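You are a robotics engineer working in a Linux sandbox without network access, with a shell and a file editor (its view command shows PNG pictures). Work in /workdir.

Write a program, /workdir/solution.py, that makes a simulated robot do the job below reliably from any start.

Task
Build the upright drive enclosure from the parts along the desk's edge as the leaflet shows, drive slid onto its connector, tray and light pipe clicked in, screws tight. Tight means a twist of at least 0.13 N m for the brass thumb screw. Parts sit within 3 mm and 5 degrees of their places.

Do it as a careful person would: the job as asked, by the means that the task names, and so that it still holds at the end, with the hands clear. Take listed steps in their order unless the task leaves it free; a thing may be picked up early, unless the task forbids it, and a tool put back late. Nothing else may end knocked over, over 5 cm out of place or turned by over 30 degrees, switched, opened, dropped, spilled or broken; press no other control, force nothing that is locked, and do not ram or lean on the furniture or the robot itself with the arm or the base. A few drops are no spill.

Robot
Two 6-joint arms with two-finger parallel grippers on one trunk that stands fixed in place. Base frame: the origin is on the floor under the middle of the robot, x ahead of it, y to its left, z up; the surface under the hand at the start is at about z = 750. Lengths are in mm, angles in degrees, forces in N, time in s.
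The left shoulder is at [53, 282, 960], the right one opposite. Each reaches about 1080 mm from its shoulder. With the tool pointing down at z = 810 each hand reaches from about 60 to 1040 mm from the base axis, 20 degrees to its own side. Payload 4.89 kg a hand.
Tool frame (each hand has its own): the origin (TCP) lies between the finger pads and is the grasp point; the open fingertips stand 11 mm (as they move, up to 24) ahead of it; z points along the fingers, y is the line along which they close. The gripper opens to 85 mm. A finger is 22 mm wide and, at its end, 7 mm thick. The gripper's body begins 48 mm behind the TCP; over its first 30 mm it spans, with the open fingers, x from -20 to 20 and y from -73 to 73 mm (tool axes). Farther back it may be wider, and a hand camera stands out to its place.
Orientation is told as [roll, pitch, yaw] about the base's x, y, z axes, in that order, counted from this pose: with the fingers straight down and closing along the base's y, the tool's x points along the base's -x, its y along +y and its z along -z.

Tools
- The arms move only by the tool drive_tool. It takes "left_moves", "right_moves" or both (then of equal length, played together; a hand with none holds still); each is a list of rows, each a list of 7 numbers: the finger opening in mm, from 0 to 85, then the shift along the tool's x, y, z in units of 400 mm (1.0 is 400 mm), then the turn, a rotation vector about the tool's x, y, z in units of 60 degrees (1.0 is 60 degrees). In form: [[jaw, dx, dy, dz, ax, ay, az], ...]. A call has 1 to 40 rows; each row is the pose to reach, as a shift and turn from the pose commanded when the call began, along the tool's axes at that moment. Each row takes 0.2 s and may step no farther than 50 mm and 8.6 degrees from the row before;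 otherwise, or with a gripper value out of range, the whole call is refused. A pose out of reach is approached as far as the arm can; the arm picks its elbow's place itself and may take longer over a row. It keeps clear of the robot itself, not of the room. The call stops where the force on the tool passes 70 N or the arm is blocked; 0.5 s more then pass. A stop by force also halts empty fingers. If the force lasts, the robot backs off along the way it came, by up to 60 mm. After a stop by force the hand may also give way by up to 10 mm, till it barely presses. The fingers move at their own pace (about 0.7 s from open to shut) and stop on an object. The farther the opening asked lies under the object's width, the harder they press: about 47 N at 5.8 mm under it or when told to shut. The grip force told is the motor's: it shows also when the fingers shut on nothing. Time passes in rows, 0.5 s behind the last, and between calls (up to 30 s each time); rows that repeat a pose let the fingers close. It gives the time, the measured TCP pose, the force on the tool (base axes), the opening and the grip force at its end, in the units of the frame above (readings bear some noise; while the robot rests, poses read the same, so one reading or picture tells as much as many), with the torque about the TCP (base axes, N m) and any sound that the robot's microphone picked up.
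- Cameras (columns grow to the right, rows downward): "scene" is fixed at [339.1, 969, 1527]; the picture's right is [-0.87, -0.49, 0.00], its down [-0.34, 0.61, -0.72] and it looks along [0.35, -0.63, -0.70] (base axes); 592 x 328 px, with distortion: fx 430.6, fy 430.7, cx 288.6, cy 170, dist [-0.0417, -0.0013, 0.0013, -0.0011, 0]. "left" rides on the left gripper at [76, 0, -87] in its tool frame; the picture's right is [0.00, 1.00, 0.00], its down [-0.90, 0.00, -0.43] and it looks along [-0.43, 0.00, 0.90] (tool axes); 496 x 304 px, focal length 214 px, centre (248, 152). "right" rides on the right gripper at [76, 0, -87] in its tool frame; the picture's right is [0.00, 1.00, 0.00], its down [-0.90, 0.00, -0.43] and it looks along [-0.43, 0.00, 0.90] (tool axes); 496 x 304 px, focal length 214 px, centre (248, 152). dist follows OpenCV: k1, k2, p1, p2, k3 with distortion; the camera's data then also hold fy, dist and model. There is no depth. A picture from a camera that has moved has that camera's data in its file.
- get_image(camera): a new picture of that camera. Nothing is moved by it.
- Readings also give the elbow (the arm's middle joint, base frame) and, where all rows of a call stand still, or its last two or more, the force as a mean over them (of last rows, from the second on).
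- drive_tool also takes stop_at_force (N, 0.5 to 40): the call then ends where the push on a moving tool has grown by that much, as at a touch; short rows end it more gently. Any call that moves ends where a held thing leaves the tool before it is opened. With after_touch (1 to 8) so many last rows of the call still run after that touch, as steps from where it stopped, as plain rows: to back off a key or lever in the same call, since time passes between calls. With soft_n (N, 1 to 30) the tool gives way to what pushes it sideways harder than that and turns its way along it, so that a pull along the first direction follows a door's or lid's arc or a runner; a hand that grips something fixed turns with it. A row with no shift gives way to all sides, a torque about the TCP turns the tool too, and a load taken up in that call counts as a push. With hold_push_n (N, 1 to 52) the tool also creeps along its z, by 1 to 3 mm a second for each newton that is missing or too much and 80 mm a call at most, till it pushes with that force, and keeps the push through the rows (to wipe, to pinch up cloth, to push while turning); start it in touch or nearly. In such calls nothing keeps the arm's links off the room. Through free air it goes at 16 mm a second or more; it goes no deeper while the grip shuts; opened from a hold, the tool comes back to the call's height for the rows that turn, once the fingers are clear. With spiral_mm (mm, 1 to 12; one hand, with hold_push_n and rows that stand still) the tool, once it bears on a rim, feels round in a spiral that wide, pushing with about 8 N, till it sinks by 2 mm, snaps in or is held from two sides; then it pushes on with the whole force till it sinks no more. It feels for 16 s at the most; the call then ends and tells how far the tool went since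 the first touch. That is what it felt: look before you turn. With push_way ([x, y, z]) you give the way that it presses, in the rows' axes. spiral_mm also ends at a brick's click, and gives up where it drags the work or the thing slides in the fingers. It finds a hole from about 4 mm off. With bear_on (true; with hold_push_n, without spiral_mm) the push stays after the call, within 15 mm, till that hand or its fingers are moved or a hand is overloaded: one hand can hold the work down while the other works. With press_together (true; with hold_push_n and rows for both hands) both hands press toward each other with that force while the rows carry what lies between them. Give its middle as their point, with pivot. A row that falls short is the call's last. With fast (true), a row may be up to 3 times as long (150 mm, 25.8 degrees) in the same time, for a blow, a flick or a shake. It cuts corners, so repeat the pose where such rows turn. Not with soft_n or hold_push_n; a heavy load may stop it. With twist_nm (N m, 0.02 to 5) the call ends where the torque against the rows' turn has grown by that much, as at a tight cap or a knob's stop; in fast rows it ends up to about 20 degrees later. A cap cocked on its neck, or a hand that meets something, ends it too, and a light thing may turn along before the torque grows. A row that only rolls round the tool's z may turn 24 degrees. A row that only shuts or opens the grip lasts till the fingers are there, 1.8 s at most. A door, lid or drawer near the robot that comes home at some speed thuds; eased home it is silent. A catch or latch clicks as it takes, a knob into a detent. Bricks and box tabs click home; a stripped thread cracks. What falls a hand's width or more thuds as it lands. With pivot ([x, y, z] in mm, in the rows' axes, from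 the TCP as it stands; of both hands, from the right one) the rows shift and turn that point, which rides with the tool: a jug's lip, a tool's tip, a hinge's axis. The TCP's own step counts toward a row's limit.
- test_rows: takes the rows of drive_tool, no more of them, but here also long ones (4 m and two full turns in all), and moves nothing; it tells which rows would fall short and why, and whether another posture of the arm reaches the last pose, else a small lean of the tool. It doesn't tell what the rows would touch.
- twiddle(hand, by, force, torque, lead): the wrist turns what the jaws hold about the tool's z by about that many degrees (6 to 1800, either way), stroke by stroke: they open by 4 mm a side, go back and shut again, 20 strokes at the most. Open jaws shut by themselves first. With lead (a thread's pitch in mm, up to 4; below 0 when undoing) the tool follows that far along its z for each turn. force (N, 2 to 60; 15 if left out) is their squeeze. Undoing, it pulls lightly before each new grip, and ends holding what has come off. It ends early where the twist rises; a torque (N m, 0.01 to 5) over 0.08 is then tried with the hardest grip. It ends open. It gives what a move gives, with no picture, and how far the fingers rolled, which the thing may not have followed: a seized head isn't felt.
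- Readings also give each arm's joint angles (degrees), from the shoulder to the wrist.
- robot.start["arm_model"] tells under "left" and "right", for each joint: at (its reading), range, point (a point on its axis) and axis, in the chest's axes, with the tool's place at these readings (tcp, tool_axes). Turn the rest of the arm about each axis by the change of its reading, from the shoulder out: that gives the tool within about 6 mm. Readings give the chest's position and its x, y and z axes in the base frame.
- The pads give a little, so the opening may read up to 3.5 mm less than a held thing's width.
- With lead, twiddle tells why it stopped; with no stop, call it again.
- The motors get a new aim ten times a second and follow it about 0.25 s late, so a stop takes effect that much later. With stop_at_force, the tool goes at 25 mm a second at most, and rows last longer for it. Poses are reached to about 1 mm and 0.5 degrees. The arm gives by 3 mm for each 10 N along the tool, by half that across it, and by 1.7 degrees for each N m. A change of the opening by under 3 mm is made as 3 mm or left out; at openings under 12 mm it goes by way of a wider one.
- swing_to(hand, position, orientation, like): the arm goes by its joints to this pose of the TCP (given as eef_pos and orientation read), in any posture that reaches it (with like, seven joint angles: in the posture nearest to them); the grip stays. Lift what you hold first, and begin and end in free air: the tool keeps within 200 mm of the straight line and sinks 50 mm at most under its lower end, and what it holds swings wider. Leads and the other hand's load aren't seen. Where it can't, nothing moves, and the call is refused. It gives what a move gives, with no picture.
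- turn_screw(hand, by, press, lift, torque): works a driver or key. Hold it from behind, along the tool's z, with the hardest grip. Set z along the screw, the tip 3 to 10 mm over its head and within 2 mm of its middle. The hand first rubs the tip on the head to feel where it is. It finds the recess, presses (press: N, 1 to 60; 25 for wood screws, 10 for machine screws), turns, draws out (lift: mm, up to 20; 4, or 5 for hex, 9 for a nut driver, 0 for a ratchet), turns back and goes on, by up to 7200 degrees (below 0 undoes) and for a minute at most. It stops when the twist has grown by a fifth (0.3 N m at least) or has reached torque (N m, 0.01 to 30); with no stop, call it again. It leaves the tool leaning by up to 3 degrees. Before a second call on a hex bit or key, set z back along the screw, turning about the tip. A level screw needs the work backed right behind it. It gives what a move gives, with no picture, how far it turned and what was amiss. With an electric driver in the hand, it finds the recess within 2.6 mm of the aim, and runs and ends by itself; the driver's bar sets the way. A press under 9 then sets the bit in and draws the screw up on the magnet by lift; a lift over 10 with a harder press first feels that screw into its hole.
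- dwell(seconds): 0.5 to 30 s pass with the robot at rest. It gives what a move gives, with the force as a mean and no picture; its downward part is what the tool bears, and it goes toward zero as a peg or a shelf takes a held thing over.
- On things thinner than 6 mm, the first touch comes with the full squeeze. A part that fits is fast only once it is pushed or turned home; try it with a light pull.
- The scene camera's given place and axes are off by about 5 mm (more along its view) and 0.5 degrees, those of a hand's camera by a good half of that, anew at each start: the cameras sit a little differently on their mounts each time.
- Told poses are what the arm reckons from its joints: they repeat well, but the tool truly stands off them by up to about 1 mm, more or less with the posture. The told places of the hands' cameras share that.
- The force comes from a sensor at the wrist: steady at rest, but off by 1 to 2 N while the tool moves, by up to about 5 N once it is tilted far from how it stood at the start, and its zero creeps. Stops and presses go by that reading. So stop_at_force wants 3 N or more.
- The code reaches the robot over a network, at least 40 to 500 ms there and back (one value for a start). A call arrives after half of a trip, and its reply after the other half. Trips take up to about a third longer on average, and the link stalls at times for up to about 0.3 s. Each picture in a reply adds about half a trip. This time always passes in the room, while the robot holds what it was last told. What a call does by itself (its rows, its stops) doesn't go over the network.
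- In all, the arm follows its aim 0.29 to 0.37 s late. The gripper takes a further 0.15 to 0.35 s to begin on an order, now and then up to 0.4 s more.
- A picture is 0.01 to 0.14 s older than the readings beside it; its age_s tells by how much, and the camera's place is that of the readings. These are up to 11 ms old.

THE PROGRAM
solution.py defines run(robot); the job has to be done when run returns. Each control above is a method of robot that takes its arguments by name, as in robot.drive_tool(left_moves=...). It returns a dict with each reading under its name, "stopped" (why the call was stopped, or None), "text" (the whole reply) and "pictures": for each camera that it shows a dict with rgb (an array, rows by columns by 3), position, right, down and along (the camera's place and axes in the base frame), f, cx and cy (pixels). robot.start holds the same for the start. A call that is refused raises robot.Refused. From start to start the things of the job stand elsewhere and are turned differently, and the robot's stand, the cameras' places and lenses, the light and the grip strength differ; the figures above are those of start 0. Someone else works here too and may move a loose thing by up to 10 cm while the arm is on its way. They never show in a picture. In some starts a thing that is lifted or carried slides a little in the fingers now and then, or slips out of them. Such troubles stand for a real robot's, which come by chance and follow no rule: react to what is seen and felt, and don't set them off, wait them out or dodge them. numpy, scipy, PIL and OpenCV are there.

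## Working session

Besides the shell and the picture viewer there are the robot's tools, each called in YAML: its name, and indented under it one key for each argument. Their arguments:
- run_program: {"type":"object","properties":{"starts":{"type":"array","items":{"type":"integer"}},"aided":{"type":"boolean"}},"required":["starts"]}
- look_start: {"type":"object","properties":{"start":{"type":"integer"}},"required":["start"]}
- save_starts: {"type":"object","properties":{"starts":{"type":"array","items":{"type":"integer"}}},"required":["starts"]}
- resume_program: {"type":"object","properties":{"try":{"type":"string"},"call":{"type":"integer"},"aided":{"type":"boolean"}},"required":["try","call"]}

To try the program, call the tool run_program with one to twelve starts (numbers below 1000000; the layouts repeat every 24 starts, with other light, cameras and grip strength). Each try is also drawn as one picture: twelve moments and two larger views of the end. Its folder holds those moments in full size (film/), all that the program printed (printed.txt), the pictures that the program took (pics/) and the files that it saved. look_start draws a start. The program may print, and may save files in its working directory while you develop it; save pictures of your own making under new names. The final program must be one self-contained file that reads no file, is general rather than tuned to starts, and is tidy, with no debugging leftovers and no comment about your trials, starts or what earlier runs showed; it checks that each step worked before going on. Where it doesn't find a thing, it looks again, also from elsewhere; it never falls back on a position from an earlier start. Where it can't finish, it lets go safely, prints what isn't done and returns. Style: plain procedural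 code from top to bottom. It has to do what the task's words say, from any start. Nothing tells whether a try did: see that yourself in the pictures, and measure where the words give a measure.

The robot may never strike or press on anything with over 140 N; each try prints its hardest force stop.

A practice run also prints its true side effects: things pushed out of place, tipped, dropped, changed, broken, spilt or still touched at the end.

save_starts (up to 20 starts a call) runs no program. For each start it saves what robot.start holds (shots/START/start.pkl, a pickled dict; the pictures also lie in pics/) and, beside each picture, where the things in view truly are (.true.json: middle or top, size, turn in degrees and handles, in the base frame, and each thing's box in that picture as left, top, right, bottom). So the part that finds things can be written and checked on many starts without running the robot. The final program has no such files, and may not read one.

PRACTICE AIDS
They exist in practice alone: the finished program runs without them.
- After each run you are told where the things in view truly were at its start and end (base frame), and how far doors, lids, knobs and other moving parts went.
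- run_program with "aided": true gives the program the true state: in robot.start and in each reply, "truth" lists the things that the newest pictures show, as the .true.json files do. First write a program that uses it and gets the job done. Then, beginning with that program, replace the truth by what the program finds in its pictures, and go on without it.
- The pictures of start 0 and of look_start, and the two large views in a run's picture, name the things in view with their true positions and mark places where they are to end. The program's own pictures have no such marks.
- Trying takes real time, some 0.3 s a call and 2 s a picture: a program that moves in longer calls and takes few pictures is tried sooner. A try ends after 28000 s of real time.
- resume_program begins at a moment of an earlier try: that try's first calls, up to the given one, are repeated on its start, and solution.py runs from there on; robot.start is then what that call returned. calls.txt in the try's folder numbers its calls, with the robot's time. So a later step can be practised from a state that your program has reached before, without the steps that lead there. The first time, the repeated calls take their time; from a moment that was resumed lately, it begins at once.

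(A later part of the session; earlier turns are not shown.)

```bash
cd /workdir && sed -n 1501,1830p solution.py
```

```text
def colourless(kind, pose, views):
    """Whether a part of a bright colour shows nothing of it where the pose puts it."""
    if kind not in ('pad', 'wedge', 'rail', 'screw'):
        return False
    bulk = carry(pose, SHAPES[kind].solids[0])
    spots = bulk[bulk[:, 2] > bulk[:, 2].max() - 14].mean(axis=0) + box(4, 4, (-2, 0))[None]
    samples = (colours_at(view.rgb, project(view, spots)[0]) for view in views)
    return all(likeness(sample, SHAPES[kind].colour).mean() < 0.15 for sample in samples)


def likeliest(thing, fits, views):
    """The fit with most to speak for it: edges that are borne out, a usual way to lie, and being near the last pose."""
    def evidence(result):
        pose, match = result
        bodies = [(SHAPES[thing.kind], pose)]
        edges = sum(len(visible_edges(bodies, view)[0]) for view in views) / len(SHAPES[thing.kind].points)
        usual = max((odds for rest, odds in rests_of(thing.kind) if abs(rest[2, 2] - pose[2, 2]) < 0.4), default=0)
        sunk = max(0, DESK - 1.5 - lowest(bodies))
        shank = thing.kind == 'screw' and shank_shows(pose, views)
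        return (match - chance) * edges + 0.12 * (usual + shank) - 0.05 * sunk - norm((pose - thing.pose)[:3, 3]) / 4000

    chance = min(0.38, 0.7 * max(map(score_of, fits)))
    return max(fits, key=evidence)


def search(thing, views):
    """The pose of a loose thing, and how well it fits. It may have been moved, turned, tipped over or propped up."""
    kind, shape, middle, screens = thing.kind, SHAPES[thing.kind], middle_of(thing)[:2], on_desk(thing)
    fits = [refit(thing, thing.pose, views)]
    found, _ = find(kind, views, (middle - 120, middle + 120), screens, [DESK] if fits[0][1] > 0.5 else shelves())
    to_beat = fits[0][1] + (0.06 if fits[0][1] > 0.33 else -0.1)
    if found is not None and (rival := refit(thing, found, views))[1] > to_beat:
        fits = [rival]
    flat, least = fits[0]
    guesses = [guess for guess in (thing.pose, found) if guess is not None and least < 0.5]
    if kind in ROLLS and least < 0.55 and abs(flat[2, :3] @ ROLLS[kind]) < 20:
        guesses += [flat @ shift(*shape.middle) @ turn(*way * ROLLS[kind]) @ shift(*-shape.middle) for way in (1, -1)]
    for guess in guesses:
        motion, match = hunt([(shape, guess)], views, shift(*carry(guess, shape.middle)), (4, 4, 4, 7, 7, 5), screens)
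        if match > max(0.4, least + 0.12) and not colourless(kind, motion @ guess, views):
            fits.append((motion @ guess, match))
    pose, match = likeliest(thing, fits, views)
    rivals = [refit(thing, guess, views) for guess in lookalikes(kind, pose, views)]
    pose, match = likeliest(thing, [(pose, match), *rivals], views)
    if kind in TELLTALES and norm(turn_of(inv(thing.pose) @ pose @ turn(z=180))) < 20:
        pose = pose @ turn(z=180)
    return right_way_round(kind, pose, views), match


def follow(thing, views):
    """The pose of a part that is built in, and how well it fits. The whole enclosure may have been dragged or moved."""
    leader, middle, group = refit(thing, thing.pose, views), middle_of(thing), joined(thing)
    guesses = [thing.pose @ shift(along) for along in fan(40, 8) if along]
    if leader[1] < 0.48:
        screens = on_desk(*group)
        drag, _ = hunt([body(each) for each in group], views, shift(*middle), (12, 12, 0.3, 0.1, 0.1, 6), screens)
        marker = min(group, key=lambda each: INVENTORY.index(each.kind))
        found, _ = find(marker.kind, views, (middle[:2] - 120, middle[:2] + 120), screens, [marker.pose[2, 3]])
        guesses += [drag @ thing.pose] + ([] if found is None else [found @ inv(marker.pose) @ thing.pose])
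    rival = max((refit(thing, guess, views) for guess in guesses), key=score_of)
    return rival if rival[1] > leader[1] + 0.06 else leader


def track(thing, views):
    """Finds the thing again in close views."""
    pose, match = follow(thing, views) if thing.step else search(thing, views)
    thing.doubted = thing.missed = False
    faint = is_dark(thing.kind, pose) or thing.kind == 'screw' and shank_shows(pose, views) == 1
    sunken = lowest([(SHAPES[thing.kind], pose)]) < DESK - 4
    if match < (0.24 if faint else 0.33) or sunken or colourless(thing.kind, pose, views):
        raise miss(thing, 'is not where it was')
    relocate(thing, pose)
    polish(thing, views)


def polish(thing, views):
    tilt = 0.1 + (thing.kind == 'board' and not thing.step)
    relocate(thing, refined(thing.kind, thing.pose, views, on_desk(thing), 0.5, 0.5, tilt)[0])


def inspect(side, thing, point=None, subject=None):
    """Looks closely at the thing, at a point in its frame or at a subject on it, and corrects its pose."""
    subject = subject or thing
    for _ in range(3):
        before, views = middle_of(thing), []
        for at in viewpoints(side, subject, top_of(subject) if point is None else carry(thing.pose, point)):
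            travel(side, at, 85)
            views.append(look(side))
        track(thing, views)
        if norm(middle_of(thing) - before) < 10:
            return views
    raise Setback(f'the {thing.kind} does not keep still')


def confirm(thing, views, latest, least):
    """Checks in the latest view that the thing has stayed in its place, and corrects its pose from all views."""
    if len(visible_edges([body(thing)], latest, on_desk(thing))[0]) > 20:
        pose, match = refit(thing, thing.pose, [latest])
        if match < least or norm((pose - thing.pose)[:3, 3]) > 3.5:
            return False
    polish(thing, [*views, latest])
    return True


# ---------------------------------------------------------------- handling parts

# How far a part that has just been placed may be seen from its seat, along x, y and z.
LEEWAYS = dict.fromkeys(ORDER, (4, 4, 2.5)) | {'pad': (28, 6, 7), 'board': (4, 4, 4), 'drive': (12, 4, 2.5),
                                               'screw': (4, 4, 8)}
# How far above its seat a part may seem to stop and yet have passed all that it could catch on.
SHORTFALLS = {'tray': 6, 'board': 11, 'drive': 7, 'wedge': 25, 'sleeve': 11}


def grasp(hold, thing, views):
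    """Comes up to the thing, looks once more and shuts the jaws on it. Gives the tool's pose aimed at, or None."""
    side, relative = hold.side, inv(thing.pose) @ hold.at
    arrived = travel(side, hold.at @ shift(z=-APPROACH), hold.width + SLACK)
    if not arrived or not confirm(thing, views, look(side), 0.25):
        return None
    at = thing.pose @ relative
    state.shunned.append(at)
    settle(side, at @ shift(z=-30), at[:3, 3], 0.6)
    feel(side, at, 4)
    if norm((tool(side) - at)[:3, 3]) > 3.5:
        raise Setback(f'the fingers met something on their way to the {thing.kind}')
    settle(side, at, at[:3, 3], 0.45)
    if thing.kind == 'stand':
        # Its pegs are so short that the fingertips have to be right down on the plate, and shut gently.
        set_jaws(side, hold.width + 6)
        feel(side, shift(z=-8) @ tool(side), 2)
        set_jaws(side, hold.width - 1.5)
    set_jaws(side, 0)
    if abs(opening(side) - hold.width) > hold.play or not gripping(side):
        raise miss(thing, 'is not squarely between the jaws')
    return state.shunned.pop()


def pick_up(thing, hold):
    """Looks at the thing and lifts it. Tells whether it still lay so that the hold could be had."""
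    side, views = hold.side, inspect(hold.side, thing)
    hold = best(holds([hold], thing.pose, on_desk(thing)))
    at = hold and grasp(hold, thing, views)
    if at is None:
        return False
    x, _, z, _, pitch, _ = step_of(inv(tool(side)) @ at)
    thing.hand = thing.side = side
    thing.origin, thing.grip, thing.in_hand = thing.pose, hold, shift(x, 0, z) @ turn(y=pitch) @ inv(hold.pose)
    if move(side, shift(z=LIFT) @ tool(side), 5, stop_at_force=16):
        if gripping(side):
            move(side, at, 3)
            let_go(side)
        raise Setback(f'the {thing.kind} did not come along')
    return True


def slipped(thing):
    return opening(thing.hand) < thing.grip.width - thing.grip.play - 1.5 or not gripping(thing.hand)


def look_past(thing):
    """Takes a picture with the thing in hand. A large one shows whether it has slid down or swung in the fingers."""
    if slipped(thing):
        raise Setback(f'the {thing.kind} has left the hand')
    side = thing.hand
    view, across = look(side), tool(side)[:3, 1]
    if thing.kind in ('tray', 'drive', 'sleeve'):
        pads = shift(*carry(tool(side), np.array([0, 0, fingertip(opening(side)) - 8])))
        pads = pads @ turn(z=np.degrees(np.arctan2(-across[0], across[1])))
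        _, match = fit([body(thing)], [view], pads, (0.4, 0.2, 0.4, 0.2, 0.4, 0.2), on_desk())
        slide, better = hunt([body(thing)], [view], pads, (1.2, 0.2, 8, 0.2, 4, 0.2), on_desk())
        if better > max(0.42, match + 0.12):
            thing.pose = slide @ thing.pose
            thing.in_hand = inv(tool(side)) @ thing.pose
    view.hand.append(body(thing))
    return view


def line_up(thing, pose, tolerance=0.2):
    """Brings the held thing to the pose, with most care for its lower end."""
    foot = SHAPES[thing.kind].corners.min(axis=0) * (0, 0, 1)
    settle(thing.hand, pose @ inv(thing.in_hand), carry(pose, foot), tolerance)


def let_go(side):
    if thing := held(side):
        thing.hand = None
    set_jaws(side, min(85, opening(side) + SLACK))
    back = (tool(side) @ shift(z=-way) for way in range(5, APPROACH + 1, 8))
    drive(side, list(itertools.takewhile(lambda pose: joints(side, pose) is not None, back)))


def touch_down(side):
    """Lowers the hand until its load, or else its fingers, meet something."""
    depth = lowest(hand_bodies(tool(side), opening(side))) - DESK + 4
    drive(side, straight(tool(side), shift(z=-depth) @ tool(side), 2), stop_at_force=6)


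def put_down(thing, pose):
    """Stands the held thing on the desk. If it touches early, it may have slid in the fingers and is tried again."""
    side = thing.hand
    for _ in range(2):
        arrived = travel(side, shift(z=25) @ pose @ inv(thing.in_hand))
        look_past(thing)
        if arrived:
            line_up(thing, shift(z=18) @ pose, 0.5)
        touch_down(side)
        if thing.pose[2, 3] < pose[2, 3] + 6:
            break
    thing.doubted, thing.pose = abs(thing.pose[2, 3] - pose[2, 3]) > 6, pose
    let_go(side)


def sink(thing, level, beyond, within):
    """Lowers the held thing to the level, or as far beyond it, and feels round for the way in wherever it catches.

    The board is too long to be steered well by that, so it is also tried nearer and nearer to the post behind its slot.
    """
    side = thing.hand
    for attempt in range(7 if thing.kind == 'board' else 4):
        feel(side, shift(z=level - beyond - thing.pose[2, 3]) @ tool(side))
        if thing.pose[2, 3] > level + within and not attempt:
            look_past(thing)
        if thing.pose[2, 3] > level + within and thing.kind == 'board' and attempt in (1, 2, 4):
            for way in (0, 0, 5), 1.8 * part('tray').pose[:3, 0]:
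                move(side, shift(*way) @ tool(side))
        elif thing.pose[2, 3] > level + within:
            press(side, 10, spiral_mm=3)
            press(side, 1)
        if thing.pose[2, 3] < level + within:
            return
    raise Setback(f'the {thing.kind} does not go in')


def sink_pins(thing, pose, aside, depth):
    """Feels for the surface beside the holes first, then sinks the thing's pins that deep under it."""
    side = thing.hand
    move(side, shift(*aside) @ pose @ inv(thing.in_hand))
    if not feel(side, shift(z=-14) @ tool(side), 1.5):
        raise Setback(f'the {thing.kind} meets nothing')
    surface = thing.pose[2, 3]
    move(side, shift(z=6) @ tool(side))
    line_up(thing, shift(z=thing.pose[2, 3] - pose[2, 3]) @ pose)
    sink(thing, surface - depth, 4, 1.3)


def click_home(side):
    """Presses down ever harder until there is a click. Tells whether there was one."""
    for push in 15, 30, 45, 52:
        press(side, push)
        if state.clicked:
            break
    press(side, 1)
    return state.clicked


def connect(thing):
    """Slides the drive onto its connector while the other hand steadies the tray by its thick post.

    The connector sits low, so the push comes from the drive's rear and slopes down: that keeps the drive level.
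    """
    tray = part('tray')
    pair = best(push_holds(thing.pose, tray.pose, on_desk(thing, tray)))
    if not pair or grasp(pair.helper, tray, []) is None or grasp(pair.pusher, thing, []) is None:
        raise Setback('the hands get no hold to push the drive')
    side, level, anchor = pair.pusher.side, tool(pair.pusher.side), tool(pair.helper.side)
    slope = (15, 9, 20)[state.setbacks.count(state.finished) % 3]
    along, sloping = tray.pose[:3, 0], (tray.pose @ turn(y=slope))[:3, 0]
    state.clicked = False
    for push in 8, 8, 12, 17, 22, 27, 33, 39, 45, 52, 52:
        before, aside = tool(side), force(side) @ tool(side)[:3, 1]
        easing = np.array([0, 0.1 * aside, 0, 0, turn_of(inv(before) @ level)[1], 0])
        poses = [before @ nudge(easing * min(1, row / 4)) for row in range(1, 11)]
        press(side, push, sloping if push > 8 else along, poses)
        gone = (tool(side) - before)[:3, 3] @ along
        if push == 8:
            thing.pose = thing.pose @ shift(gone)
        elif state.clicked or gone > 7:
            break
    for _ in range(2):
        press(side, 1, sloping)
    if state.clicked:
        thing.pose = seat_of(thing.step) @ shift(DRIVE_TRAVEL)
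    relocate(tray, shift(*(tool(pair.helper.side) - anchor)[:2, 3]) @ tray.pose)
    let_go(side)
    let_go(pair.helper.side)
    if not state.clicked:
        raise Setback('the drive does not go onto its connector')


def tighten(side):
    """Starts the thread of the gripped screw without letting go, then turns it down stroke by stroke."""
    rolls = (tool(side) @ turn(z=angle) for angle in range(20, 181, 20))
    press(side, 5, poses=list(itertools.takewhile(lambda pose: joints(side, pose, 5) is not None, rolls)), twist_nm=0.5)
    for _ in range(5):
        reason = note(state.robot.twiddle(hand=side, by=1800, torque=0.2, lead=0.8))['stopped']
        if reason:
            break
    let_go(side)
    if 'rose to the torque' not in (reason or ''):
        raise Setback('the screw does not run down and tighten')


def poke(grips, pose, obstacles):
    """Brings shut fingertips down to the pose, or as near as they get. Gives the hand."""
    hold = best(holds(grips, pose, obstacles))
    if not hold or not travel(hold.side, shift(z=25) @ hold.at, 0):
        raise Setback('the fingertips have no room')
    settle(hold.side, shift(z=12) @ hold.at, pose[:3, 3], 0.3)
    feel(hold.side, shift(z=-12) @ tool(hold.side), 2)
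    return hold.side


def sweep(thing, hold):
    """Pushes the thing to the hold's spot with shut fingertips, provided that it still lies where it did."""
    before, way = crown(thing), hold.spot @ inv(thing.pose)
    inspect(hold.side, thing)
    if norm(crown(thing) - before) < 4:
        side = poke([hold], before, on_desk(thing))
        start = tool(side)
        feel(side, way @ start, 4)
        thing.pose = shift(*(tool(side) - start)[:2, 3]) @ thing.pose
        move(side, shift(z=LIFT) @ tool(side))
        inspect(side, thing)


def slide(thing, hold):
    """Slides the enclosure over the desk until the part by which it is held has come to the hold's spot."""
    side, way = hold.side, hold.spot @ inv(thing.pose)
```

```bash
cd /workdir && sed -n 1831,2095p solution.py
```

```text
    views = inspect(side, thing)
    hold = best(holds([hold], thing.pose, on_desk(thing), 0))
    if hold and grasp(hold, thing, views) is not None:
        start = tool(side)
        move(side, way @ start, 3, stop_at_force=25)
        relocate(thing, tool(side) @ inv(start) @ thing.pose)
        let_go(side)
        inspect(side, thing)


def unseat(thing, reason):
    """Notes that a part which seemed to be placed is still loose."""
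    thing.step, thing.doubted = None, True
    return Setback(f'the {thing.kind} {reason}')


def misfit(thing):
    """Looks at a part that has been placed. Gives the shift and turn of its top from where it should be."""
    base, shape = part(thing.step.base), SHAPES[thing.kind]
    views = inspect(thing.side, base, subject=thing)
    frame, tilt, fits = shift(*top_of(thing) - base.pose[:3, 3]) @ base.pose, 100 / shape.radius, []
    for x, z in [(x, 0) for x in fan(24, 6)] if thing.kind == 'pad' else [(0, z) for z in range(0, 31, 5)]:
        guess = frame @ shift(x, 0, z) @ inv(frame)
        motion, match = displacement([(shape, guess @ thing.pose)], views, guess @ frame,
                                     (1.5, 0.4, 1.5, tilt, tilt, 1), on_desk(thing))
        fits.append((match - 0.08 * bool(x or z), motion @ guess))
    match, motion = max(fits, key=lambda result: result[0])
    error = step_of(inv(frame) @ motion @ frame)
    astray = (abs(error[:3]) > LEEWAYS[thing.kind]).any()
    if match < 0.3 or astray or colourless(thing.kind, motion @ thing.pose, views):
        thing.pose = motion @ thing.pose
        raise unseat(thing, 'is not in its seat')
    return error


def level_pad(pad):
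    """Feels whether the pad is down in its pocket. On the rim it is rubbed round by the fingertips till it drops."""
    angles = np.linspace(0, 4 * np.pi, 39)
    for reach in 5, 6, 8, 10:
        error = misfit(pad)
        seat = seat_of(pad.step)
        side = poke(NUDGES, seat @ shift(error[0], 0, 10), on_desk(pad))
        press(side, 4)
        proud = lowest(hand_bodies(tool(side), 0)) - top_of(pad)[2]
        level = max(proud, error[2] - 0.6) < 0.25 * (reach - 4) and norm(error[3:5]) < reach - 1
        if not level:
            path = np.minimum(1, angles / 7) * [reach * np.cos(angles) - error[0], 3.5 * np.sin(angles), 0 * angles]
            drive(side, [shift(*seat[:3, :3] @ point) @ tool(side) for point in [*path.T, (-error[0], 0, 0)]],
                  stop_at_force=25)
        move(side, shift(z=LIFT) @ tool(side))
        if level:
            return
    raise Setback('the pad does not drop into its pocket')


def right_wedge(wedge):
    """Looks at the wedge. Where it leans out to one side, jaws that shut across the post behind it stand it up."""
    known, tray = dict(vars(wedge)), part('tray')
    with contextlib.suppress(Setback):
        return misfit(wedge)
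    vars(wedge).update(known)
    hold = best(holds(WEDGE_GRIPS, tray.pose, on_desk(tray)))
    if hold and grasp(hold, tray, []) is not None:
        let_go(hold.side)
    return misfit(wedge)


def press_pipe(pipe):
    """Clicks the light pipe home. Being white on white, it shows only in that its dark hole is covered."""
    for view in inspect(pipe.side, part('sleeve'), subject=pipe):
        spots = carry(seat_of(pipe.step), np.array([[(0, y, 0) for y in (0, -13, 13)]]))
        hole, *beside = colours_at(view.rgb, project(view, spots)[0])[0].mean(axis=1)
        if hole < 0.33 * max(beside) and in_sight(view, spots[0], on_desk(pipe, part('sleeve')))[0]:
            raise unseat(pipe, 'is not in its hole')
    side = poke(POKES, seat_of(pipe.step) @ shift(z=11), on_desk(pipe))
    clicked = click_home(side)
    move(side, shift(z=LIFT) @ tool(side))
    if not clicked:
        raise unseat(pipe, 'does not click in')


def finish(thing):
    """Checks that a part which has been placed sits right, and makes it fast."""
    if thing.kind == 'pad':
        return level_pad(thing)
    if thing.kind == 'pipe':
        return press_pipe(thing)
    error = right_wedge(thing) if thing.kind == 'wedge' else misfit(thing)
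    if thing.kind == 'drive':
        connect(thing)
    elif thing.kind == 'screw':
        hold = best(holds([thing.grip], shift(z=error[2]) @ thing.pose, on_desk(thing)))
        if not hold or grasp(hold, part('sleeve'), []) is None:
            raise Setback('the hand gets no hold on the screw')
        tighten(hold.side)


def fit_in(thing, step, spin, views):
    """Puts the held thing in its seat, spun about its axis as given. Tells whether it is fast already."""
    side, kind = thing.hand, thing.kind

    def over(rise, along=0):
        return seat_of(step) @ shift(along, 0, rise) @ spin

    arrived = travel(side, over(step.entry + 6, -10 * (kind == 'board')) @ inv(thing.in_hand))
    if not confirm(part(step.base), views, look_past(thing), 0.36):
        raise Setback(f'the {step.base} has moved')
    if not arrived:
        raise Setback(f'the {kind} met something on its way')
    state.clicked = False
    if kind in ('rail', 'screw'):
        inward = -np.sign(step.seat[0, 3]) * seat_of(step)[:3, 0]
        sink_pins(thing, over(step.entry), 8 * inward, 4 if kind == 'rail' else 5.5)
    else:
        line_up(thing, over(step.entry))
        sink(thing, over(step.drop)[2, 3], 0 if step.drop else 5, SHORTFALLS.get(kind, 3))
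    if kind == 'tray' and not click_home(side):
        raise Setback('the tray does not click in')
    if kind == 'pad':
        line_up(thing, over(max(step.drop, thing.pose[2, 3] - seat_of(step)[2, 3] + 0.5)))
    thing.hand, thing.pose, thing.step = None, over(0), step
    (tighten if kind == 'screw' else let_go)(side)
    return kind in ('tray', 'screw')


# ---------------------------------------------------------------- the job

ATTEMPTS = 7


def advance(step):
    """Makes one move toward getting the step done, and tells whether it is done."""
    state.spare = 3
    if placed(step):
        finish(placed(step))
        return True
    state.spare = 6
    if step.base == 'stand' and norm(step_of(inv(state.site) @ part('stand').pose)) > 6:
        raise Setback('the stand has been moved')
    if step.base:
        state.site = part('stand').pose
    thing, hold = next_move(step)
    state.spare = 3
    if hold.spot is not None:
        if thing.step:
            slide(thing, hold)
        elif not hold.width:
            sweep(thing, hold)
        elif pick_up(thing, hold):
            put_down(thing, hold.at @ inv(hold.pose))
        return False
    if step.base:
        before, views = seat_of(step), inspect(hold.side, part(step.base), step.seat[:3, 3])
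        hold = norm(seat_of(step) - before) < 10 and best(seat_holds([hold], step, on_desk(thing)))
        return hold and pick_up(thing, hold) and fit_in(
            thing, step, inv(seat_of(step)) @ shift(z=-step.drop) @ hold.at @ inv(hold.pose), views)
    if norm(step_of(inv(state.site) @ thing.pose)) > 4 and pick_up(thing, hold):
        put_down(thing, state.site)
    inspect(hold.side, thing)
    thing.step = step if norm(step_of(inv(state.site) @ thing.pose)) < 4 else None
    return thing.step


def build():
    """Does the steps that are left.

    Until the tray is on, the site is still open to choice. Until the sleeve is on, a mishap may have upset the wedge
    and the rail, so they are checked again.
    """
    if not part('sleeve').step:
        state.finished = min(state.finished, ORDER.index('wedge'))
    if state.finished < 2:
        part('stand').step, state.finished = None, 0
        choose_site()
    for step in STEPS[state.finished:]:
        if not any(advance(step) for _ in range(12)):
            raise Setback(f'the {step.kind} gets no nearer to its seat')
        state.finished, state.clicked = state.finished + 1, False


def adopt(thing, within):
    """A part that lies so near to its free seat counts as placed there, until a close look shows otherwise."""
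    for step in STEPS[2:]:
        if step.kind == thing.kind == ORDER[state.finished] and not placed(step) and not thing.step:
            offset = carry(inv(seat_of(step)), middle_of(thing)) - SHAPES[thing.kind].middle
            if (abs(offset) < ((26, 14, np.inf) if thing.kind == 'pad' else within)).all():
                thing.step, thing.pose, thing.doubted = step, seat_of(step), False


def survey():
    """Finds all things, and looks closely at each part that fell or that was found anew."""
    views = overview(len(state.setbacks))
    for _ in range(3):
        take_stock(views)
        for thing in [thing for thing in loose() if thing.doubted]:
            with contextlib.suppress(Setback):
                inspect(thing.side, thing)
                adopt(thing, 0.7 * np.array(LEEWAYS[thing.kind]))
            thing.doubted = False
        lost = [thing.kind for thing in loose() if thing.missed]
        if not lost:
            return
    raise Setback(f'the {lost[0]} is not to be found')


def set_aside(thing):
    """Puts the held thing down in a free spot, or else back where it came from."""
    hold = relay(thing, [thing.grip], GRIPS[thing.kind], on_desk(), [])
    try:
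        put_down(thing, hold.at @ inv(hold.pose) if hold else thing.origin)
    except Setback:
        if not thing.hand or slipped(thing):
            raise
        put_down(thing, thing.origin)


def free_hands():
    """Puts down what is still held, and brings both arms to rest."""
    state.spare = 3
    for side in SIDES:
        if thing := held(side):
            with contextlib.suppress(Setback):
                set_jaws(side, 0)
            if slipped(thing):
                thing.hand, thing.doubted, thing.pose = None, True, shift(z=DESK - lowest([body(thing)])) @ thing.pose
                adopt(thing, (12, 14, np.inf))
        if not held(side) and state.jaws[side] < 85:
            let_go(side)
    for thing in filter(None, map(held, SIDES)):
        set_aside(thing)
    for side in sorted(SIDES, key=lambda side: -tool(side)[2, 3]):
        rest(side)


def give_up():
    """Lowers what is still held until it stands on something, and takes the hands away."""
    for side in SIDES:
        if held(side):
            with contextlib.suppress(Setback):
                touch_down(side)
            let_go(side)
        drive(side, raised(side, tool(side), DESK + 310))


def run(robot):
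    vars(state).update(robot=robot, reading=robot.start, jaws=dict.fromkeys(SIDES, 85),
                       mounts=dict.fromkeys(SIDES, CAMERA), things=[], homes={}, shunned=[], setbacks=[],
                       mirages={kind: [] for kind in SHAPES}, front=None, clicked=False, finished=0)
    # A picture of which the numerical routines can make nothing is a setback like any other.
    troubles = Setback, robot.Refused, ValueError, cv2.error
    while state.finished < len(STEPS) and state.setbacks.count(state.finished) < ATTEMPTS:
        try:
            if state.setbacks:
                free_hands()
            survey()
            build()
        except troubles as trouble:
            print(f'Setback: {trouble}.')
            state.setbacks.append(state.finished)
    try:
        free_hands()
    except troubles:
        give_up()
    undone = ORDER[state.finished:]
    print(f'Not fitted: {", ".join(undone)}.' if undone else 'The enclosure is built.')
```

run_program:
  starts: [120,121,122,123,124,125,126,127,128,129,130,131]
  aided: false

```text
start 120: the program ran to its end; ended at 2511 s after 782 calls; force stops 0; side effects: none; picture: runs/049_start120/film.png
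truly, at the start (base frame, mm): enclosure stand middle [886.0, -18.0, 758.0], turned -81.0 degrees; damper pad middle [820.0, 158.0, 755.0], turned -102.0 degrees; damper pad middle [732.0, -89.0, 755.0], turned 161.0 degrees; bridge board middle [762.0, -326.0, 802.0], turned 0.0 degrees; locking wedge middle [762.0, -280.0, 806.0], turned -90.0 degrees; drive rail middle [753.0, 44.0, 757.0], turned -108.0 degrees; upright sleeve middle [884.0, 200.0, 810.0], turned -89.0 degrees; upright tray middle [890.0, -300.0, 769.0], turned -92.0 degrees; archive drive middle [734.0, 217.0, 805.0], turned -9.0 degrees; brass thumb screw middle [844.0, -152.0, 761.0], turned 127.0 degrees; brass thumb screw middle [720.0, -171.0, 760.0], turned 81.0 degrees; light pipe middle [704.0, -266.0, 756.0], turned 146.0 degrees; archive drive holder middle [734.0, 217.0, 761.0], turned -99.0 degrees; enclosure parts holder middle [762.0, -235.0, 760.0], turned -90.0 degrees; rail holder middle [802.0, -10.0, 755.0], turned -90.0 degrees
truly, at the end (base frame, mm): enclosure stand middle [730.0, -1.0, 758.0], turned -79.0 degrees; upright sleeve middle [729.0, -1.0, 829.0], turned -79.0 degrees; upright tray middle [730.0, -1.0, 823.0], turned -79.0 degrees; brass thumb screw middle [710.0, 101.0, 889.0], turned 129.0 degrees; brass thumb screw middle [749.0, -104.0, 889.0], turned -45.0 degrees; light pipe middle [742.0, -68.0, 887.0], turned 144.0 degrees
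truly, parts that move: screw box lid turns from 0 (shut) to 150 (open) degrees: -0 at the start, -0 to -0 on the way, -0 at the end
The enclosure is built.

start 121: the program ran to its end; ended at 2582 s after 798 calls; force stops 0; side effects: none; picture: runs/049_start121/film.png
truly, at the start (base frame, mm): enclosure stand middle [911.0, -6.0, 758.0], turned -18.0 degrees; damper pad middle [902.0, -177.0, 755.0], turned 46.0 degrees; damper pad middle [706.0, 49.0, 755.0], turned 38.0 degrees; bridge board middle [756.0, -322.0, 802.0], turned 0.0 degrees; locking wedge middle [755.0, -276.0, 806.0], turned -90.0 degrees; drive rail middle [760.0, 7.0, 763.0], turned -90.0 degrees; upright sleeve middle [881.0, 201.0, 810.0], turned -92.0 degrees; upright tray middle [898.0, -373.0, 769.0], turned -109.0 degrees; archive drive middle [788.0, 188.0, 805.0], turned 7.0 degrees; brass thumb screw middle [696.0, -127.0, 761.0], turned 37.0 degrees; brass thumb screw middle [711.0, -72.0, 761.0], turned 80.0 degrees; light pipe middle [774.0, -374.0, 756.0], turned -95.0 degrees; enclosure parts holder middle [755.0, -231.0, 760.0], turned -90.0 degrees; archive drive holder middle [788.0, 188.0, 761.0], turned -83.0 degrees; rail holder middle [761.0, 7.0, 755.0], turned -90.0 degrees
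truly, at the end (base frame, mm): enclosure stand middle [831.0, -99.0, 758.0], turned -90.0 degrees; upright sleeve middle [831.0, -99.0, 829.0], turned -90.0 degrees; upright tray middle [831.0, -99.0, 823.0], turned -90.0 degrees; brass thumb screw middle [831.0, -203.0, 889.0], turned 28.0 degrees; brass thumb screw middle [831.0, 5.0, 889.0], turned 70.0 degrees; light pipe middle [831.0, -167.0, 887.0], turned -179.0 degrees
truly, parts that move: screw box lid turns from 0 (shut) to 150 (open) degrees: -0 at the start, -0 to -0 on the way, -0 at the end
Setback: the pad is not squarely between the jaws.
The enclosure is built.

start 122: the program ran to its end; ended at 2602 s after 787 calls; force stops 0; side effects: none; picture: runs/049_start122/film.png
truly, at the start (base frame, mm): enclosure stand middle [922.0, 59.0, 758.0], turned -92.0 degrees; damper pad middle [814.0, 399.0, 755.0], turned 52.0 degrees; bridge board middle [724.0, -268.0, 802.0], turned -10.0 degrees; locking wedge middle [732.0, -223.0, 806.0], turned -100.0 degrees; drive rail middle [735.0, 67.0, 757.0], turned 89.0 degrees; upright sleeve middle [879.0, 303.0, 810.0], turned -88.0 degrees; upright tray middle [904.0, -244.0, 769.0], turned -111.0 degrees; archive drive middle [724.0, 305.0, 805.0], turned 5.0 degrees; brass thumb screw middle [816.0, -22.0, 761.0], turned 137.0 degrees; brass thumb screw middle [848.0, -230.0, 761.0], turned -53.0 degrees; light pipe middle [811.0, -69.0, 756.0], turned 31.0 degrees; archive drive holder middle [725.0, 305.0, 761.0], turned -85.0 degrees; enclosure parts holder middle [740.0, -179.0, 760.0], turned -100.0 degrees; enclosure leaflet middle [831.0, 680.0, 883.0], turned -81.0 degrees
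truly, at the end (base frame, mm): enclosure stand middle [724.0, 54.0, 758.0], turned -90.0 degrees; bridge board middle [723.0, -15.0, 816.0], turned 0.0 degrees; upright sleeve middle [724.0, 54.0, 829.0], turned -90.0 degrees; upright tray middle [724.0, 54.0, 823.0], turned -90.0 degrees; brass thumb screw middle [724.0, 158.0, 889.0], turned -87.0 degrees; brass thumb screw middle [723.0, -50.0, 889.0], turned -31.0 degrees
truly, parts that move: screw box lid turns from 0 (shut) to 150 (open) degrees: -0 at the start, -0 to -0 on the way, -0 at the end; black enclosure power switch turns from -12 (shut) to 12 (open) degrees: -12 at the start, -12 to -12 on the way, -12 at the end
Setback: something has slipped from the right hand.
The enclosure is built.

start 123: the program ran to its end; ended at 2643 s after 804 calls; force stops 0; side effects: none; picture: runs/049_start123/film.png
truly, at the start (base frame, mm): enclosure stand middle [911.0, 119.0, 758.0], turned 6.0 degrees; damper pad middle [940.0, 210.0, 755.0], turned 56.0 degrees; damper pad middle [940.0, 2.0, 755.0], turned 158.0 degrees; damper pad middle [888.0, -45.0, 755.0], turned 150.0 degrees; bridge board middle [754.0, -236.0, 802.0], turned -1.0 degrees; locking wedge middle [755.0, -190.0, 806.0], turned -92.0 degrees; drive rail middle [728.0, 143.0, 756.0], turned 87.0 degrees; upright sleeve middle [884.0, 331.0, 810.0], turned -90.0 degrees; upright tray middle [906.0, -262.0, 769.0], turned -97.0 degrees; archive drive middle [780.0, 318.0, 805.0], turned -4.0 degrees; brass thumb screw middle [777.0, 0.0, 761.0], turned -92.0 degrees; brass thumb screw middle [716.0, 8.0, 761.0], turned -155.0 degrees; light pipe middle [929.0, -103.0, 756.0], turned -85.0 degrees;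 enclosure parts holder middle [757.0, -145.0, 760.0], turned -92.0 degrees; archive drive holder middle [780.0, 318.0, 761.0], turned -94.0 degrees; rail holder middle [764.0, 123.0, 755.0], turned -106.0 degrees
truly, at the end (base frame, mm): enclosure stand middle [835.0, 81.0, 758.0], turned -100.0 degrees; upright sleeve middle [835.0, 81.0, 829.0], turned -99.0 degrees; upright tray middle [835.0, 81.0, 823.0], turned -99.0 degrees; brass thumb screw middle [818.0, -21.0, 889.0], turned -91.0 degrees; brass thumb screw middle [852.0, 184.0, 889.0], turned -146.0 degrees; light pipe middle [824.0, 13.0, 887.0], turned 156.0 degrees
truly, parts that move: screw box lid turns from 0 (shut) to 150 (open) degrees: -0 at the start, -0 to -0 on the way, -0 at the end
The enclosure is built.

start 124: the program ran to its end; ended at 2521 s after 780 calls; force stops 0; side effects: none; picture: runs/049_start124/film.png
truly, at the start (base frame, mm): enclosure stand middle [845.0, 48.0, 760.0], turned -14.0 degrees; damper pad middle [640.0, 108.0, 755.0], turned 113.0 degrees; damper pad middle [594.0, -61.0, 755.0], turned 51.0 degrees; damper pad middle [826.0, 153.0, 755.0], turned 120.0 degrees; bridge board middle [662.0, -276.0, 802.0], turned 0.0 degrees; locking wedge middle [662.0, -230.0, 806.0], turned -90.0 degrees; drive rail middle [708.0, 69.0, 763.0], turned -75.0 degrees; upright sleeve middle [848.0, 268.0, 812.0], turned 19.0 degrees; upright tray middle [818.0, -210.0, 769.0], turned 27.0 degrees; archive drive middle [648.0, 287.0, 805.0], turned 12.0 degrees; brass thumb screw middle [608.0, -192.0, 761.0], turned -140.0 degrees; brass thumb screw middle [703.0, -368.0, 761.0], turned 151.0 degrees; light pipe middle [739.0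, -51.0, 756.0], turned -44.0 degrees; enclosure parts holder middle [662.0, -185.0, 760.0], turned -90.0 degrees; archive drive holder middle [648.0, 287.0, 761.0], turned -78.0 degrees; rail holder middle [709.0, 69.0, 755.0], turned -75.0 degrees
truly, at the end (base frame, mm): enclosure stand middle [794.0, -5.0, 758.0], turned 100.0 degrees; upright sleeve middle [794.0, -5.0, 829.0], turned 100.0 degrees; upright tray middle [794.0, -5.0, 823.0], turned 100.0 degrees; archive drive middle [795.0, -14.0, 825.0], turned -170.0 degrees; brass thumb screw middle [776.0, 98.0, 889.0], turned -169.0 degrees; brass thumb screw middle [812.0, -107.0, 889.0], turned 157.0 degrees; light pipe middle [782.0, 62.0, 887.0], turned -169.0 degrees; enclosure leaflet middle [749.0, 619.0, 883.0], turned -85.0 degrees; archive drive holder middle [648.0, 287.0, 761.0], turned -78.0 degrees
truly, parts that move: screw box lid turns from 0 (shut) to 150 (open) degrees: -0 at the start, -0 to -0 on the way, -0 at the end; black enclosure power switch turns from -12 (shut) to 12 (open) degrees: -12 at the start, -12 to -12 on the way, -12 at the end
The enclosure is built.

start 125: the program ran to its end; ended at 2610 s after 765 calls; force stops 0; side effects: none; picture: runs/049_start125/film.png
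truly, at the start (base frame, mm): enclosure stand middle [858.0, -96.0, 758.0], turned -92.0 degrees; damper pad middle [766.0, -205.0, 755.0], turned -143.0 degrees; damper pad middle [690.0, -139.0, 755.0], turned -62.0 degrees; damper pad middle [774.0, 52.0, 755.0], turned -131.0 degrees; bridge board middle [704.0, -421.0, 802.0], turned 5.0 degrees; locking wedge middle [700.0, -376.0, 806.0], turned -85.0 degrees; drive rail middle [754.0, -65.0, 763.0], turned -95.0 degrees; upright sleeve middle [841.0, 126.0, 810.0], turned -82.0 degrees; upright tray middle [838.0, -450.0, 769.0], turned 95.0 degrees; archive drive middle [682.0, 59.0, 805.0], turned -5.0 degrees; brass thumb screw middle [696.0, -524.0, 761.0], turned 6.0 degrees; brass thumb screw middle [796.0, -262.0, 761.0], turned 150.0 degrees; light pipe middle [734.0, -525.0, 756.0], turned 23.0 degrees; enclosure parts holder middle [696.0, -331.0, 760.0], turned -85.0 degrees; archive drive holder middle [682.0, 59.0, 761.0], turned -95.0 degrees; rail holder middle [755.0, -65.0, 755.0], turned -95.0 degrees
truly, at the end (base frame, mm): enclosure stand middle [839.0, -133.0, 758.0], turned -68.0 degrees; upright sleeve middle [840.0, -133.0, 829.0], turned -68.0 degrees; upright tray middle [839.0, -133.0, 823.0], turned -68.0 degrees; brass thumb screw middle [801.0, -37.0, 889.0], turned 22.0 degrees; brass thumb screw middle [878.0, -230.0, 889.0], turned 110.0 degrees; light pipe middle [865.0, -196.0, 887.0], turned -157.0 degrees; enclosure leaflet middle [772.0, 496.0, 883.0], turned -80.0 degrees; enclosure parts holder middle [696.0, -331.0, 760.0], turned -85.0 degrees
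truly, parts that move: screw box lid turns from 0 (shut) to 150 (open) degrees: -0 at the start, -0 to -0 on the way, -0 at the end
Setback: the stand has been moved.
The enclosure is built.

start 126: the program ran to its end; ended at 3368 s after 980 calls; force stops 0; side effects: none; picture: runs/049_start126/film.png
truly, at the start (base frame, mm): enclosure stand middle [903.0, -45.0, 758.0], turned -77.0 degrees; damper pad middle [937.0, -334.0, 755.0], turned 149.0 degrees; damper pad middle [847.0, -346.0, 755.0], turned -145.0 degrees; bridge board middle [751.0, -361.0, 802.0], turned 0.0 degrees; locking wedge middle [751.0, -316.0, 806.0], turned -90.0 degrees; drive rail middle [887.0, -209.0, 757.0], turned -38.0 degrees; upright sleeve middle [875.0, 168.0, 810.0], turned -90.0 degrees; upright tray middle [849.0, -511.0, 769.0], turned -169.0 degrees; archive drive middle [777.0, 163.0, 805.0], turned -10.0 degrees; brass thumb screw middle [735.0, -21.0, 761.0], turned -5.0 degrees; brass thumb screw middle [806.0, -275.0, 761.0], turned 132.0 degrees; light pipe middle [728.0, -105.0, 756.0], turned -29.0 degrees; enclosure parts holder middle [751.0, -271.0, 760.0], turned -90.0 degrees; archive drive holder middle [777.0, 163.0, 761.0], turned -100.0 degrees; rail holder middle [802.0, -60.0, 755.0], turned -90.0 degrees; screwdriver middle [1074.0, -349.0, 757.0], turned -153.0 degrees
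truly, at the end (base frame, mm): enclosure stand middle [729.0, -41.0, 758.0], turned -78.0 degrees; upright sleeve middle [728.0, -41.0, 829.0], turned -78.0 degrees; upright tray middle [729.0, -41.0, 823.0], turned -78.0 degrees; brass thumb screw middle [750.0, -143.0, 889.0], turned -37.0 degrees; light pipe middle [742.0, -107.0, 887.0], turned 147.0 degrees
truly, parts that move: screw box lid turns from 0 (shut) to 150 (open) degrees: -0 at the start, -0 to -0 on the way, -0 at the end; black enclosure power switch turns from -12 (shut) to 12 (open) degrees: -12 at the start, -12 to -12 on the way, -12 at the end
Setback: something has slipped from the right hand.
Setback: something has slipped from the left hand.
The enclosure is built.

start 127: the program ran to its end; ended at 3130 s after 898 calls; force stops 0; side effects: none; picture: runs/049_start127/film.png
truly, at the start (base frame, mm): enclosure stand middle [848.0, 61.0, 758.0], turned 88.0 degrees; damper pad middle [735.0, -85.0, 755.0], turned -108.0 degrees; damper pad middle [799.0, -145.0, 755.0], turned 155.0 degrees; bridge board middle [678.0, -214.0, 802.0], turned 4.0 degrees; locking wedge middle [675.0, -168.0, 806.0], turned -86.0 degrees; drive rail middle [774.0, 53.0, 757.0], turned -88.0 degrees; upright sleeve middle [832.0, 267.0, 810.0], turned -85.0 degrees; upright tray middle [894.0, -206.0, 813.0], turned -93.0 degrees; archive drive middle [726.0, 274.0, 805.0], turned 10.0 degrees; brass thumb screw middle [764.0, -282.0, 761.0], turned -72.0 degrees; brass thumb screw middle [685.0, 126.0, 761.0], turned -19.0 degrees; light pipe middle [806.0, -83.0, 756.0], turned 177.0 degrees; archive drive holder middle [726.0, 274.0, 761.0], turned -80.0 degrees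; enclosure parts holder middle [671.0, -124.0, 760.0], turned -86.0 degrees; enclosure leaflet middle [788.0, 635.0, 883.0], turned -80.0 degrees; rail holder middle [752.0, 40.0, 755.0], turned -90.0 degrees
truly, at the end (base frame, mm): enclosure stand middle [853.0, 30.0, 758.0], turned 90.0 degrees; bridge board middle [853.0, 99.0, 816.0], turned -180.0 degrees; locking wedge middle [853.0, -59.0, 820.0], turned -90.0 degrees; drive rail middle [771.0, 53.0, 756.0], turned -89.0 degrees; upright sleeve middle [724.0, -484.0, 810.0], turned -90.0 degrees; upright tray middle [853.0, 30.0, 823.0], turned 90.0 degrees; archive drive middle [853.0, 21.0, 825.0], turned -180.0 degrees; brass thumb screw middle [764.0, -282.0, 761.0], turned -72.0 degrees; brass thumb screw middle [685.0, 126.0, 761.0], turned -19.0 degrees; light pipe middle [806.0, -83.0, 756.0], turned 177.0 degrees; enclosure leaflet middle [788.0, 635.0, 883.0], turned -80.0 degrees
truly, parts that move: screw box lid turns from 0 (shut) to 150 (open) degrees: -0 at the start, -0 to -0 on the way, -0 at the end; black enclosure power switch turns from -12 (shut) to 12 (open) degrees: -12 at the start, -12 to -12 on the way, -12 at the end
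Setback: the rail is not squarely between the jaws.
Setback: the rail offers no hold.
Setback: the rail is not where it was.
Setback: the rail offers no hold.
Setback: the rail offers no hold.
Setback: the rail offers no hold.
Setback: the rail offers no hold.
Setback: the rail offers no hold.
Not fitted: rail, sleeve, screw, screw, pipe.

start 128: the program ran to its end; ended at 2360 s after 735 calls; force stops 0; side effects: none; picture: runs/049_start128/film.png
truly, at the start (base frame, mm): enclosure stand middle [905.0, 180.0, 758.0], turned 124.0 degrees; damper pad middle [736.0, 75.0, 755.0], turned 145.0 degrees; damper pad middle [946.0, 28.0, 755.0], turned -3.0 degrees; damper pad middle [710.0, -327.0, 755.0], turned -103.0 degrees; bridge board middle [730.0, -190.0, 802.0], turned -3.0 degrees; locking wedge middle [732.0, -145.0, 806.0], turned -93.0 degrees; drive rail middle [799.0, 89.0, 763.0], turned -91.0 degrees; upright sleeve middle [947.0, 364.0, 812.0], turned -36.0 degrees; upright tray middle [856.0, -239.0, 769.0], turned -94.0 degrees; archive drive middle [739.0, 292.0, 805.0], turned -13.0 degrees; brass thumb screw middle [700.0, 169.0, 761.0], turned -38.0 degrees; brass thumb screw middle [749.0, 127.0, 761.0], turned -134.0 degrees; light pipe middle [801.0, -87.0, 756.0], turned 70.0 degrees; enclosure parts holder middle [734.0, -100.0, 760.0], turned -93.0 degrees; archive drive holder middle [739.0, 292.0, 761.0], turned -103.0 degrees
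truly, at the end (base frame, mm): enclosure stand middle [868.0, -13.0, 758.0], turned -94.0 degrees; upright sleeve middle [867.0, -13.0, 829.0], turned -94.0 degrees; upright tray middle [868.0, -13.0, 823.0], turned -94.0 degrees; brass thumb screw middle [875.0, 91.0, 889.0], turned -53.0 degrees; brass thumb screw middle [860.0, -117.0, 889.0], turned -178.0 degrees; light pipe middle [862.0, -81.0, 887.0], turned 175.0 degrees
truly, parts that move: screw box lid turns from 0 (shut) to 150 (open) degrees: -0 at the start, -0 to -0 on the way, -0 at the end; black enclosure power switch turns from -12 (shut) to 12 (open) degrees: -12 at the start, -12 to -12 on the way, -12 at the end
The enclosure is built.

start 129: the program ran to its end; ended at 2409 s after 728 calls; force stops 0; side effects: none; picture: runs/049_start129/film.png
truly, at the start (base frame, mm): enclosure stand middle [828.0, 35.0, 758.0], turned 11.0 degrees; damper pad middle [591.0, 221.0, 755.0], turned 172.0 degrees; damper pad middle [618.0, 42.0, 755.0], turned 90.0 degrees; damper pad middle [617.0, 95.0, 755.0], turned 52.0 degrees; bridge board middle [662.0, -276.0, 802.0], turned 0.0 degrees; locking wedge middle [662.0, -230.0, 806.0], turned -90.0 degrees; drive rail middle [677.0, 39.0, 763.0], turned -81.0 degrees; upright sleeve middle [837.0, 238.0, 812.0], turned 34.0 degrees; upright tray middle [784.0, -151.0, 769.0], turned 102.0 degrees; archive drive middle [670.0, 233.0, 805.0], turned -11.0 degrees; brass thumb screw middle [604.0, -116.0, 761.0], turned -22.0 degrees; light pipe middle [705.0, -182.0, 756.0], turned 109.0 degrees; enclosure parts holder middle [662.0, -185.0, 760.0], turned -90.0 degrees; archive drive holder middle [670.0, 233.0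, 761.0], turned -101.0 degrees; rail holder middle [677.0, 39.0, 755.0], turned -81.0 degrees
truly, at the end (base frame, mm): enclosure stand middle [782.0, 77.0, 758.0], turned 61.0 degrees; bridge board middle [815.0, 137.0, 816.0], turned 151.0 degrees; upright sleeve middle [782.0, 77.0, 829.0], turned 61.0 degrees; upright tray middle [782.0, 77.0, 823.0], turned 61.0 degrees; brass thumb screw middle [833.0, 167.0, 889.0], turned -29.0 degrees; brass thumb screw middle [731.0, -14.0, 889.0], turned -84.0 degrees; enclosure leaflet middle [752.0, 615.0, 883.0], turned -86.0 degrees
truly, parts that move: screw box lid turns from 0 (shut) to 150 (open) degrees: -0 at the start, -0 to -0 on the way, -0 at the end; black enclosure power switch turns from -12 (shut) to 12 (open) degrees: -12 at the start, -12 to -12 on the way, -12 at the end
The enclosure is built.

start 130: the program ran to its end; ended at 2675 s after 763 calls; force stops 0; side effects: none; picture: runs/049_start130/film.png
truly, at the start (base frame, mm): enclosure stand middle [872.0, -4.0, 759.0], turned 39.0 degrees; damper pad middle [861.0, -123.0, 755.0], turned 128.0 degrees; damper pad middle [679.0, 15.0, 755.0], turned 128.0 degrees; damper pad middle [845.0, 137.0, 755.0], turned -15.0 degrees; bridge board middle [746.0, -347.0, 802.0], turned -1.0 degrees; locking wedge middle [747.0, -301.0, 806.0], turned -91.0 degrees; drive rail middle [671.0, -211.0, 757.0], turned 99.0 degrees; upright sleeve middle [892.0, 226.0, 812.0], turned 15.0 degrees; upright tray middle [869.0, -278.0, 769.0], turned 92.0 degrees; archive drive middle [685.0, 150.0, 805.0], turned -10.0 degrees; brass thumb screw middle [745.0, 35.0, 761.0], turned 144.0 degrees; brass thumb screw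 middle [874.0, -127.0, 771.0], turned 20.0 degrees; light pipe middle [660.0, -341.0, 756.0], turned 14.0 degrees; enclosure parts holder middle [748.0, -256.0, 760.0], turned -91.0 degrees; archive drive holder middle [685.0, 150.0, 761.0], turned -100.0 degrees; screwdriver middle [1024.0, -349.0, 757.0], turned -153.0 degrees
truly, at the end (base frame, mm): enclosure stand middle [825.0, 3.0, 758.0], turned -102.0 degrees; upright sleeve middle [826.0, 2.0, 829.0], turned -102.0 degrees; upright tray middle [825.0, 3.0, 823.0], turned -102.0 degrees; brass thumb screw middle [847.0, 104.0, 889.0], turned 178.0 degrees; brass thumb screw middle [804.0, -99.0, 889.0], turned -35.0 degrees; light pipe middle [811.0, -65.0, 887.0], turned -101.0 degrees; enclosure leaflet middle [807.0, 515.0, 883.0], turned -87.0 degrees
truly, parts that move: screw box lid turns from 0 (shut) to 150 (open) degrees: -0 at the start, -0 to -0 on the way, -0 at the end; black enclosure power switch turns from -12 (shut) to 12 (open) degrees: -12 at the start, -12 to -12 on the way, -12 at the end
The enclosure is built.

start 131: the program ran to its end; ended at 2495 s after 802 calls; force stops 0; side effects: none; picture: runs/049_start131/film.png
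truly, at the start (base frame, mm): enclosure stand middle [933.0, 109.0, 760.0], turned -47.0 degrees; damper pad middle [857.0, -163.0, 755.0], turned 111.0 degrees; damper pad middle [811.0, -23.0, 755.0], turned 98.0 degrees; bridge board middle [740.0, -259.0, 802.0], turned -8.0 degrees; locking wedge middle [746.0, -213.0, 806.0], turned -98.0 degrees; drive rail middle [802.0, 68.0, 763.0], turned -72.0 degrees; upright sleeve middle [875.0, 319.0, 810.0], turned -90.0 degrees; upright tray middle [934.0, -124.0, 813.0], turned -103.0 degrees; archive drive middle [733.0, 326.0, 805.0], turned 4.0 degrees; brass thumb screw middle [760.0, -26.0, 761.0], turned 39.0 degrees; brass thumb screw middle [747.0, 103.0, 761.0], turned 171.0 degrees; light pipe middle [796.0, 258.0, 756.0], turned -111.0 degrees; archive drive holder middle [733.0, 326.0, 761.0], turned -86.0 degrees; enclosure parts holder middle [752.0, -169.0, 760.0], turned -98.0 degrees; rail holder middle [802.0, 90.0, 755.0], turned -90.0 degrees
truly, at the end (base frame, mm): enclosure stand middle [725.0, 103.0, 758.0], turned 90.0 degrees; upright sleeve middle [724.0, 102.0, 829.0], turned 90.0 degrees; upright tray middle [725.0, 103.0, 823.0], turned 90.0 degrees; brass thumb screw middle [724.0, 207.0, 889.0], turned 125.0 degrees; light pipe middle [724.0, 170.0, 887.0], turned -178.0 degrees; archive drive holder middle [733.0, 326.0, 761.0], turned -86.0 degrees
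truly, parts that move: screw box lid turns from 0 (shut) to 150 (open) degrees: -0 at the start, -0 to -0 on the way, -0 at the end
Setback: the screw is not where it was.
The enclosure is built.
```

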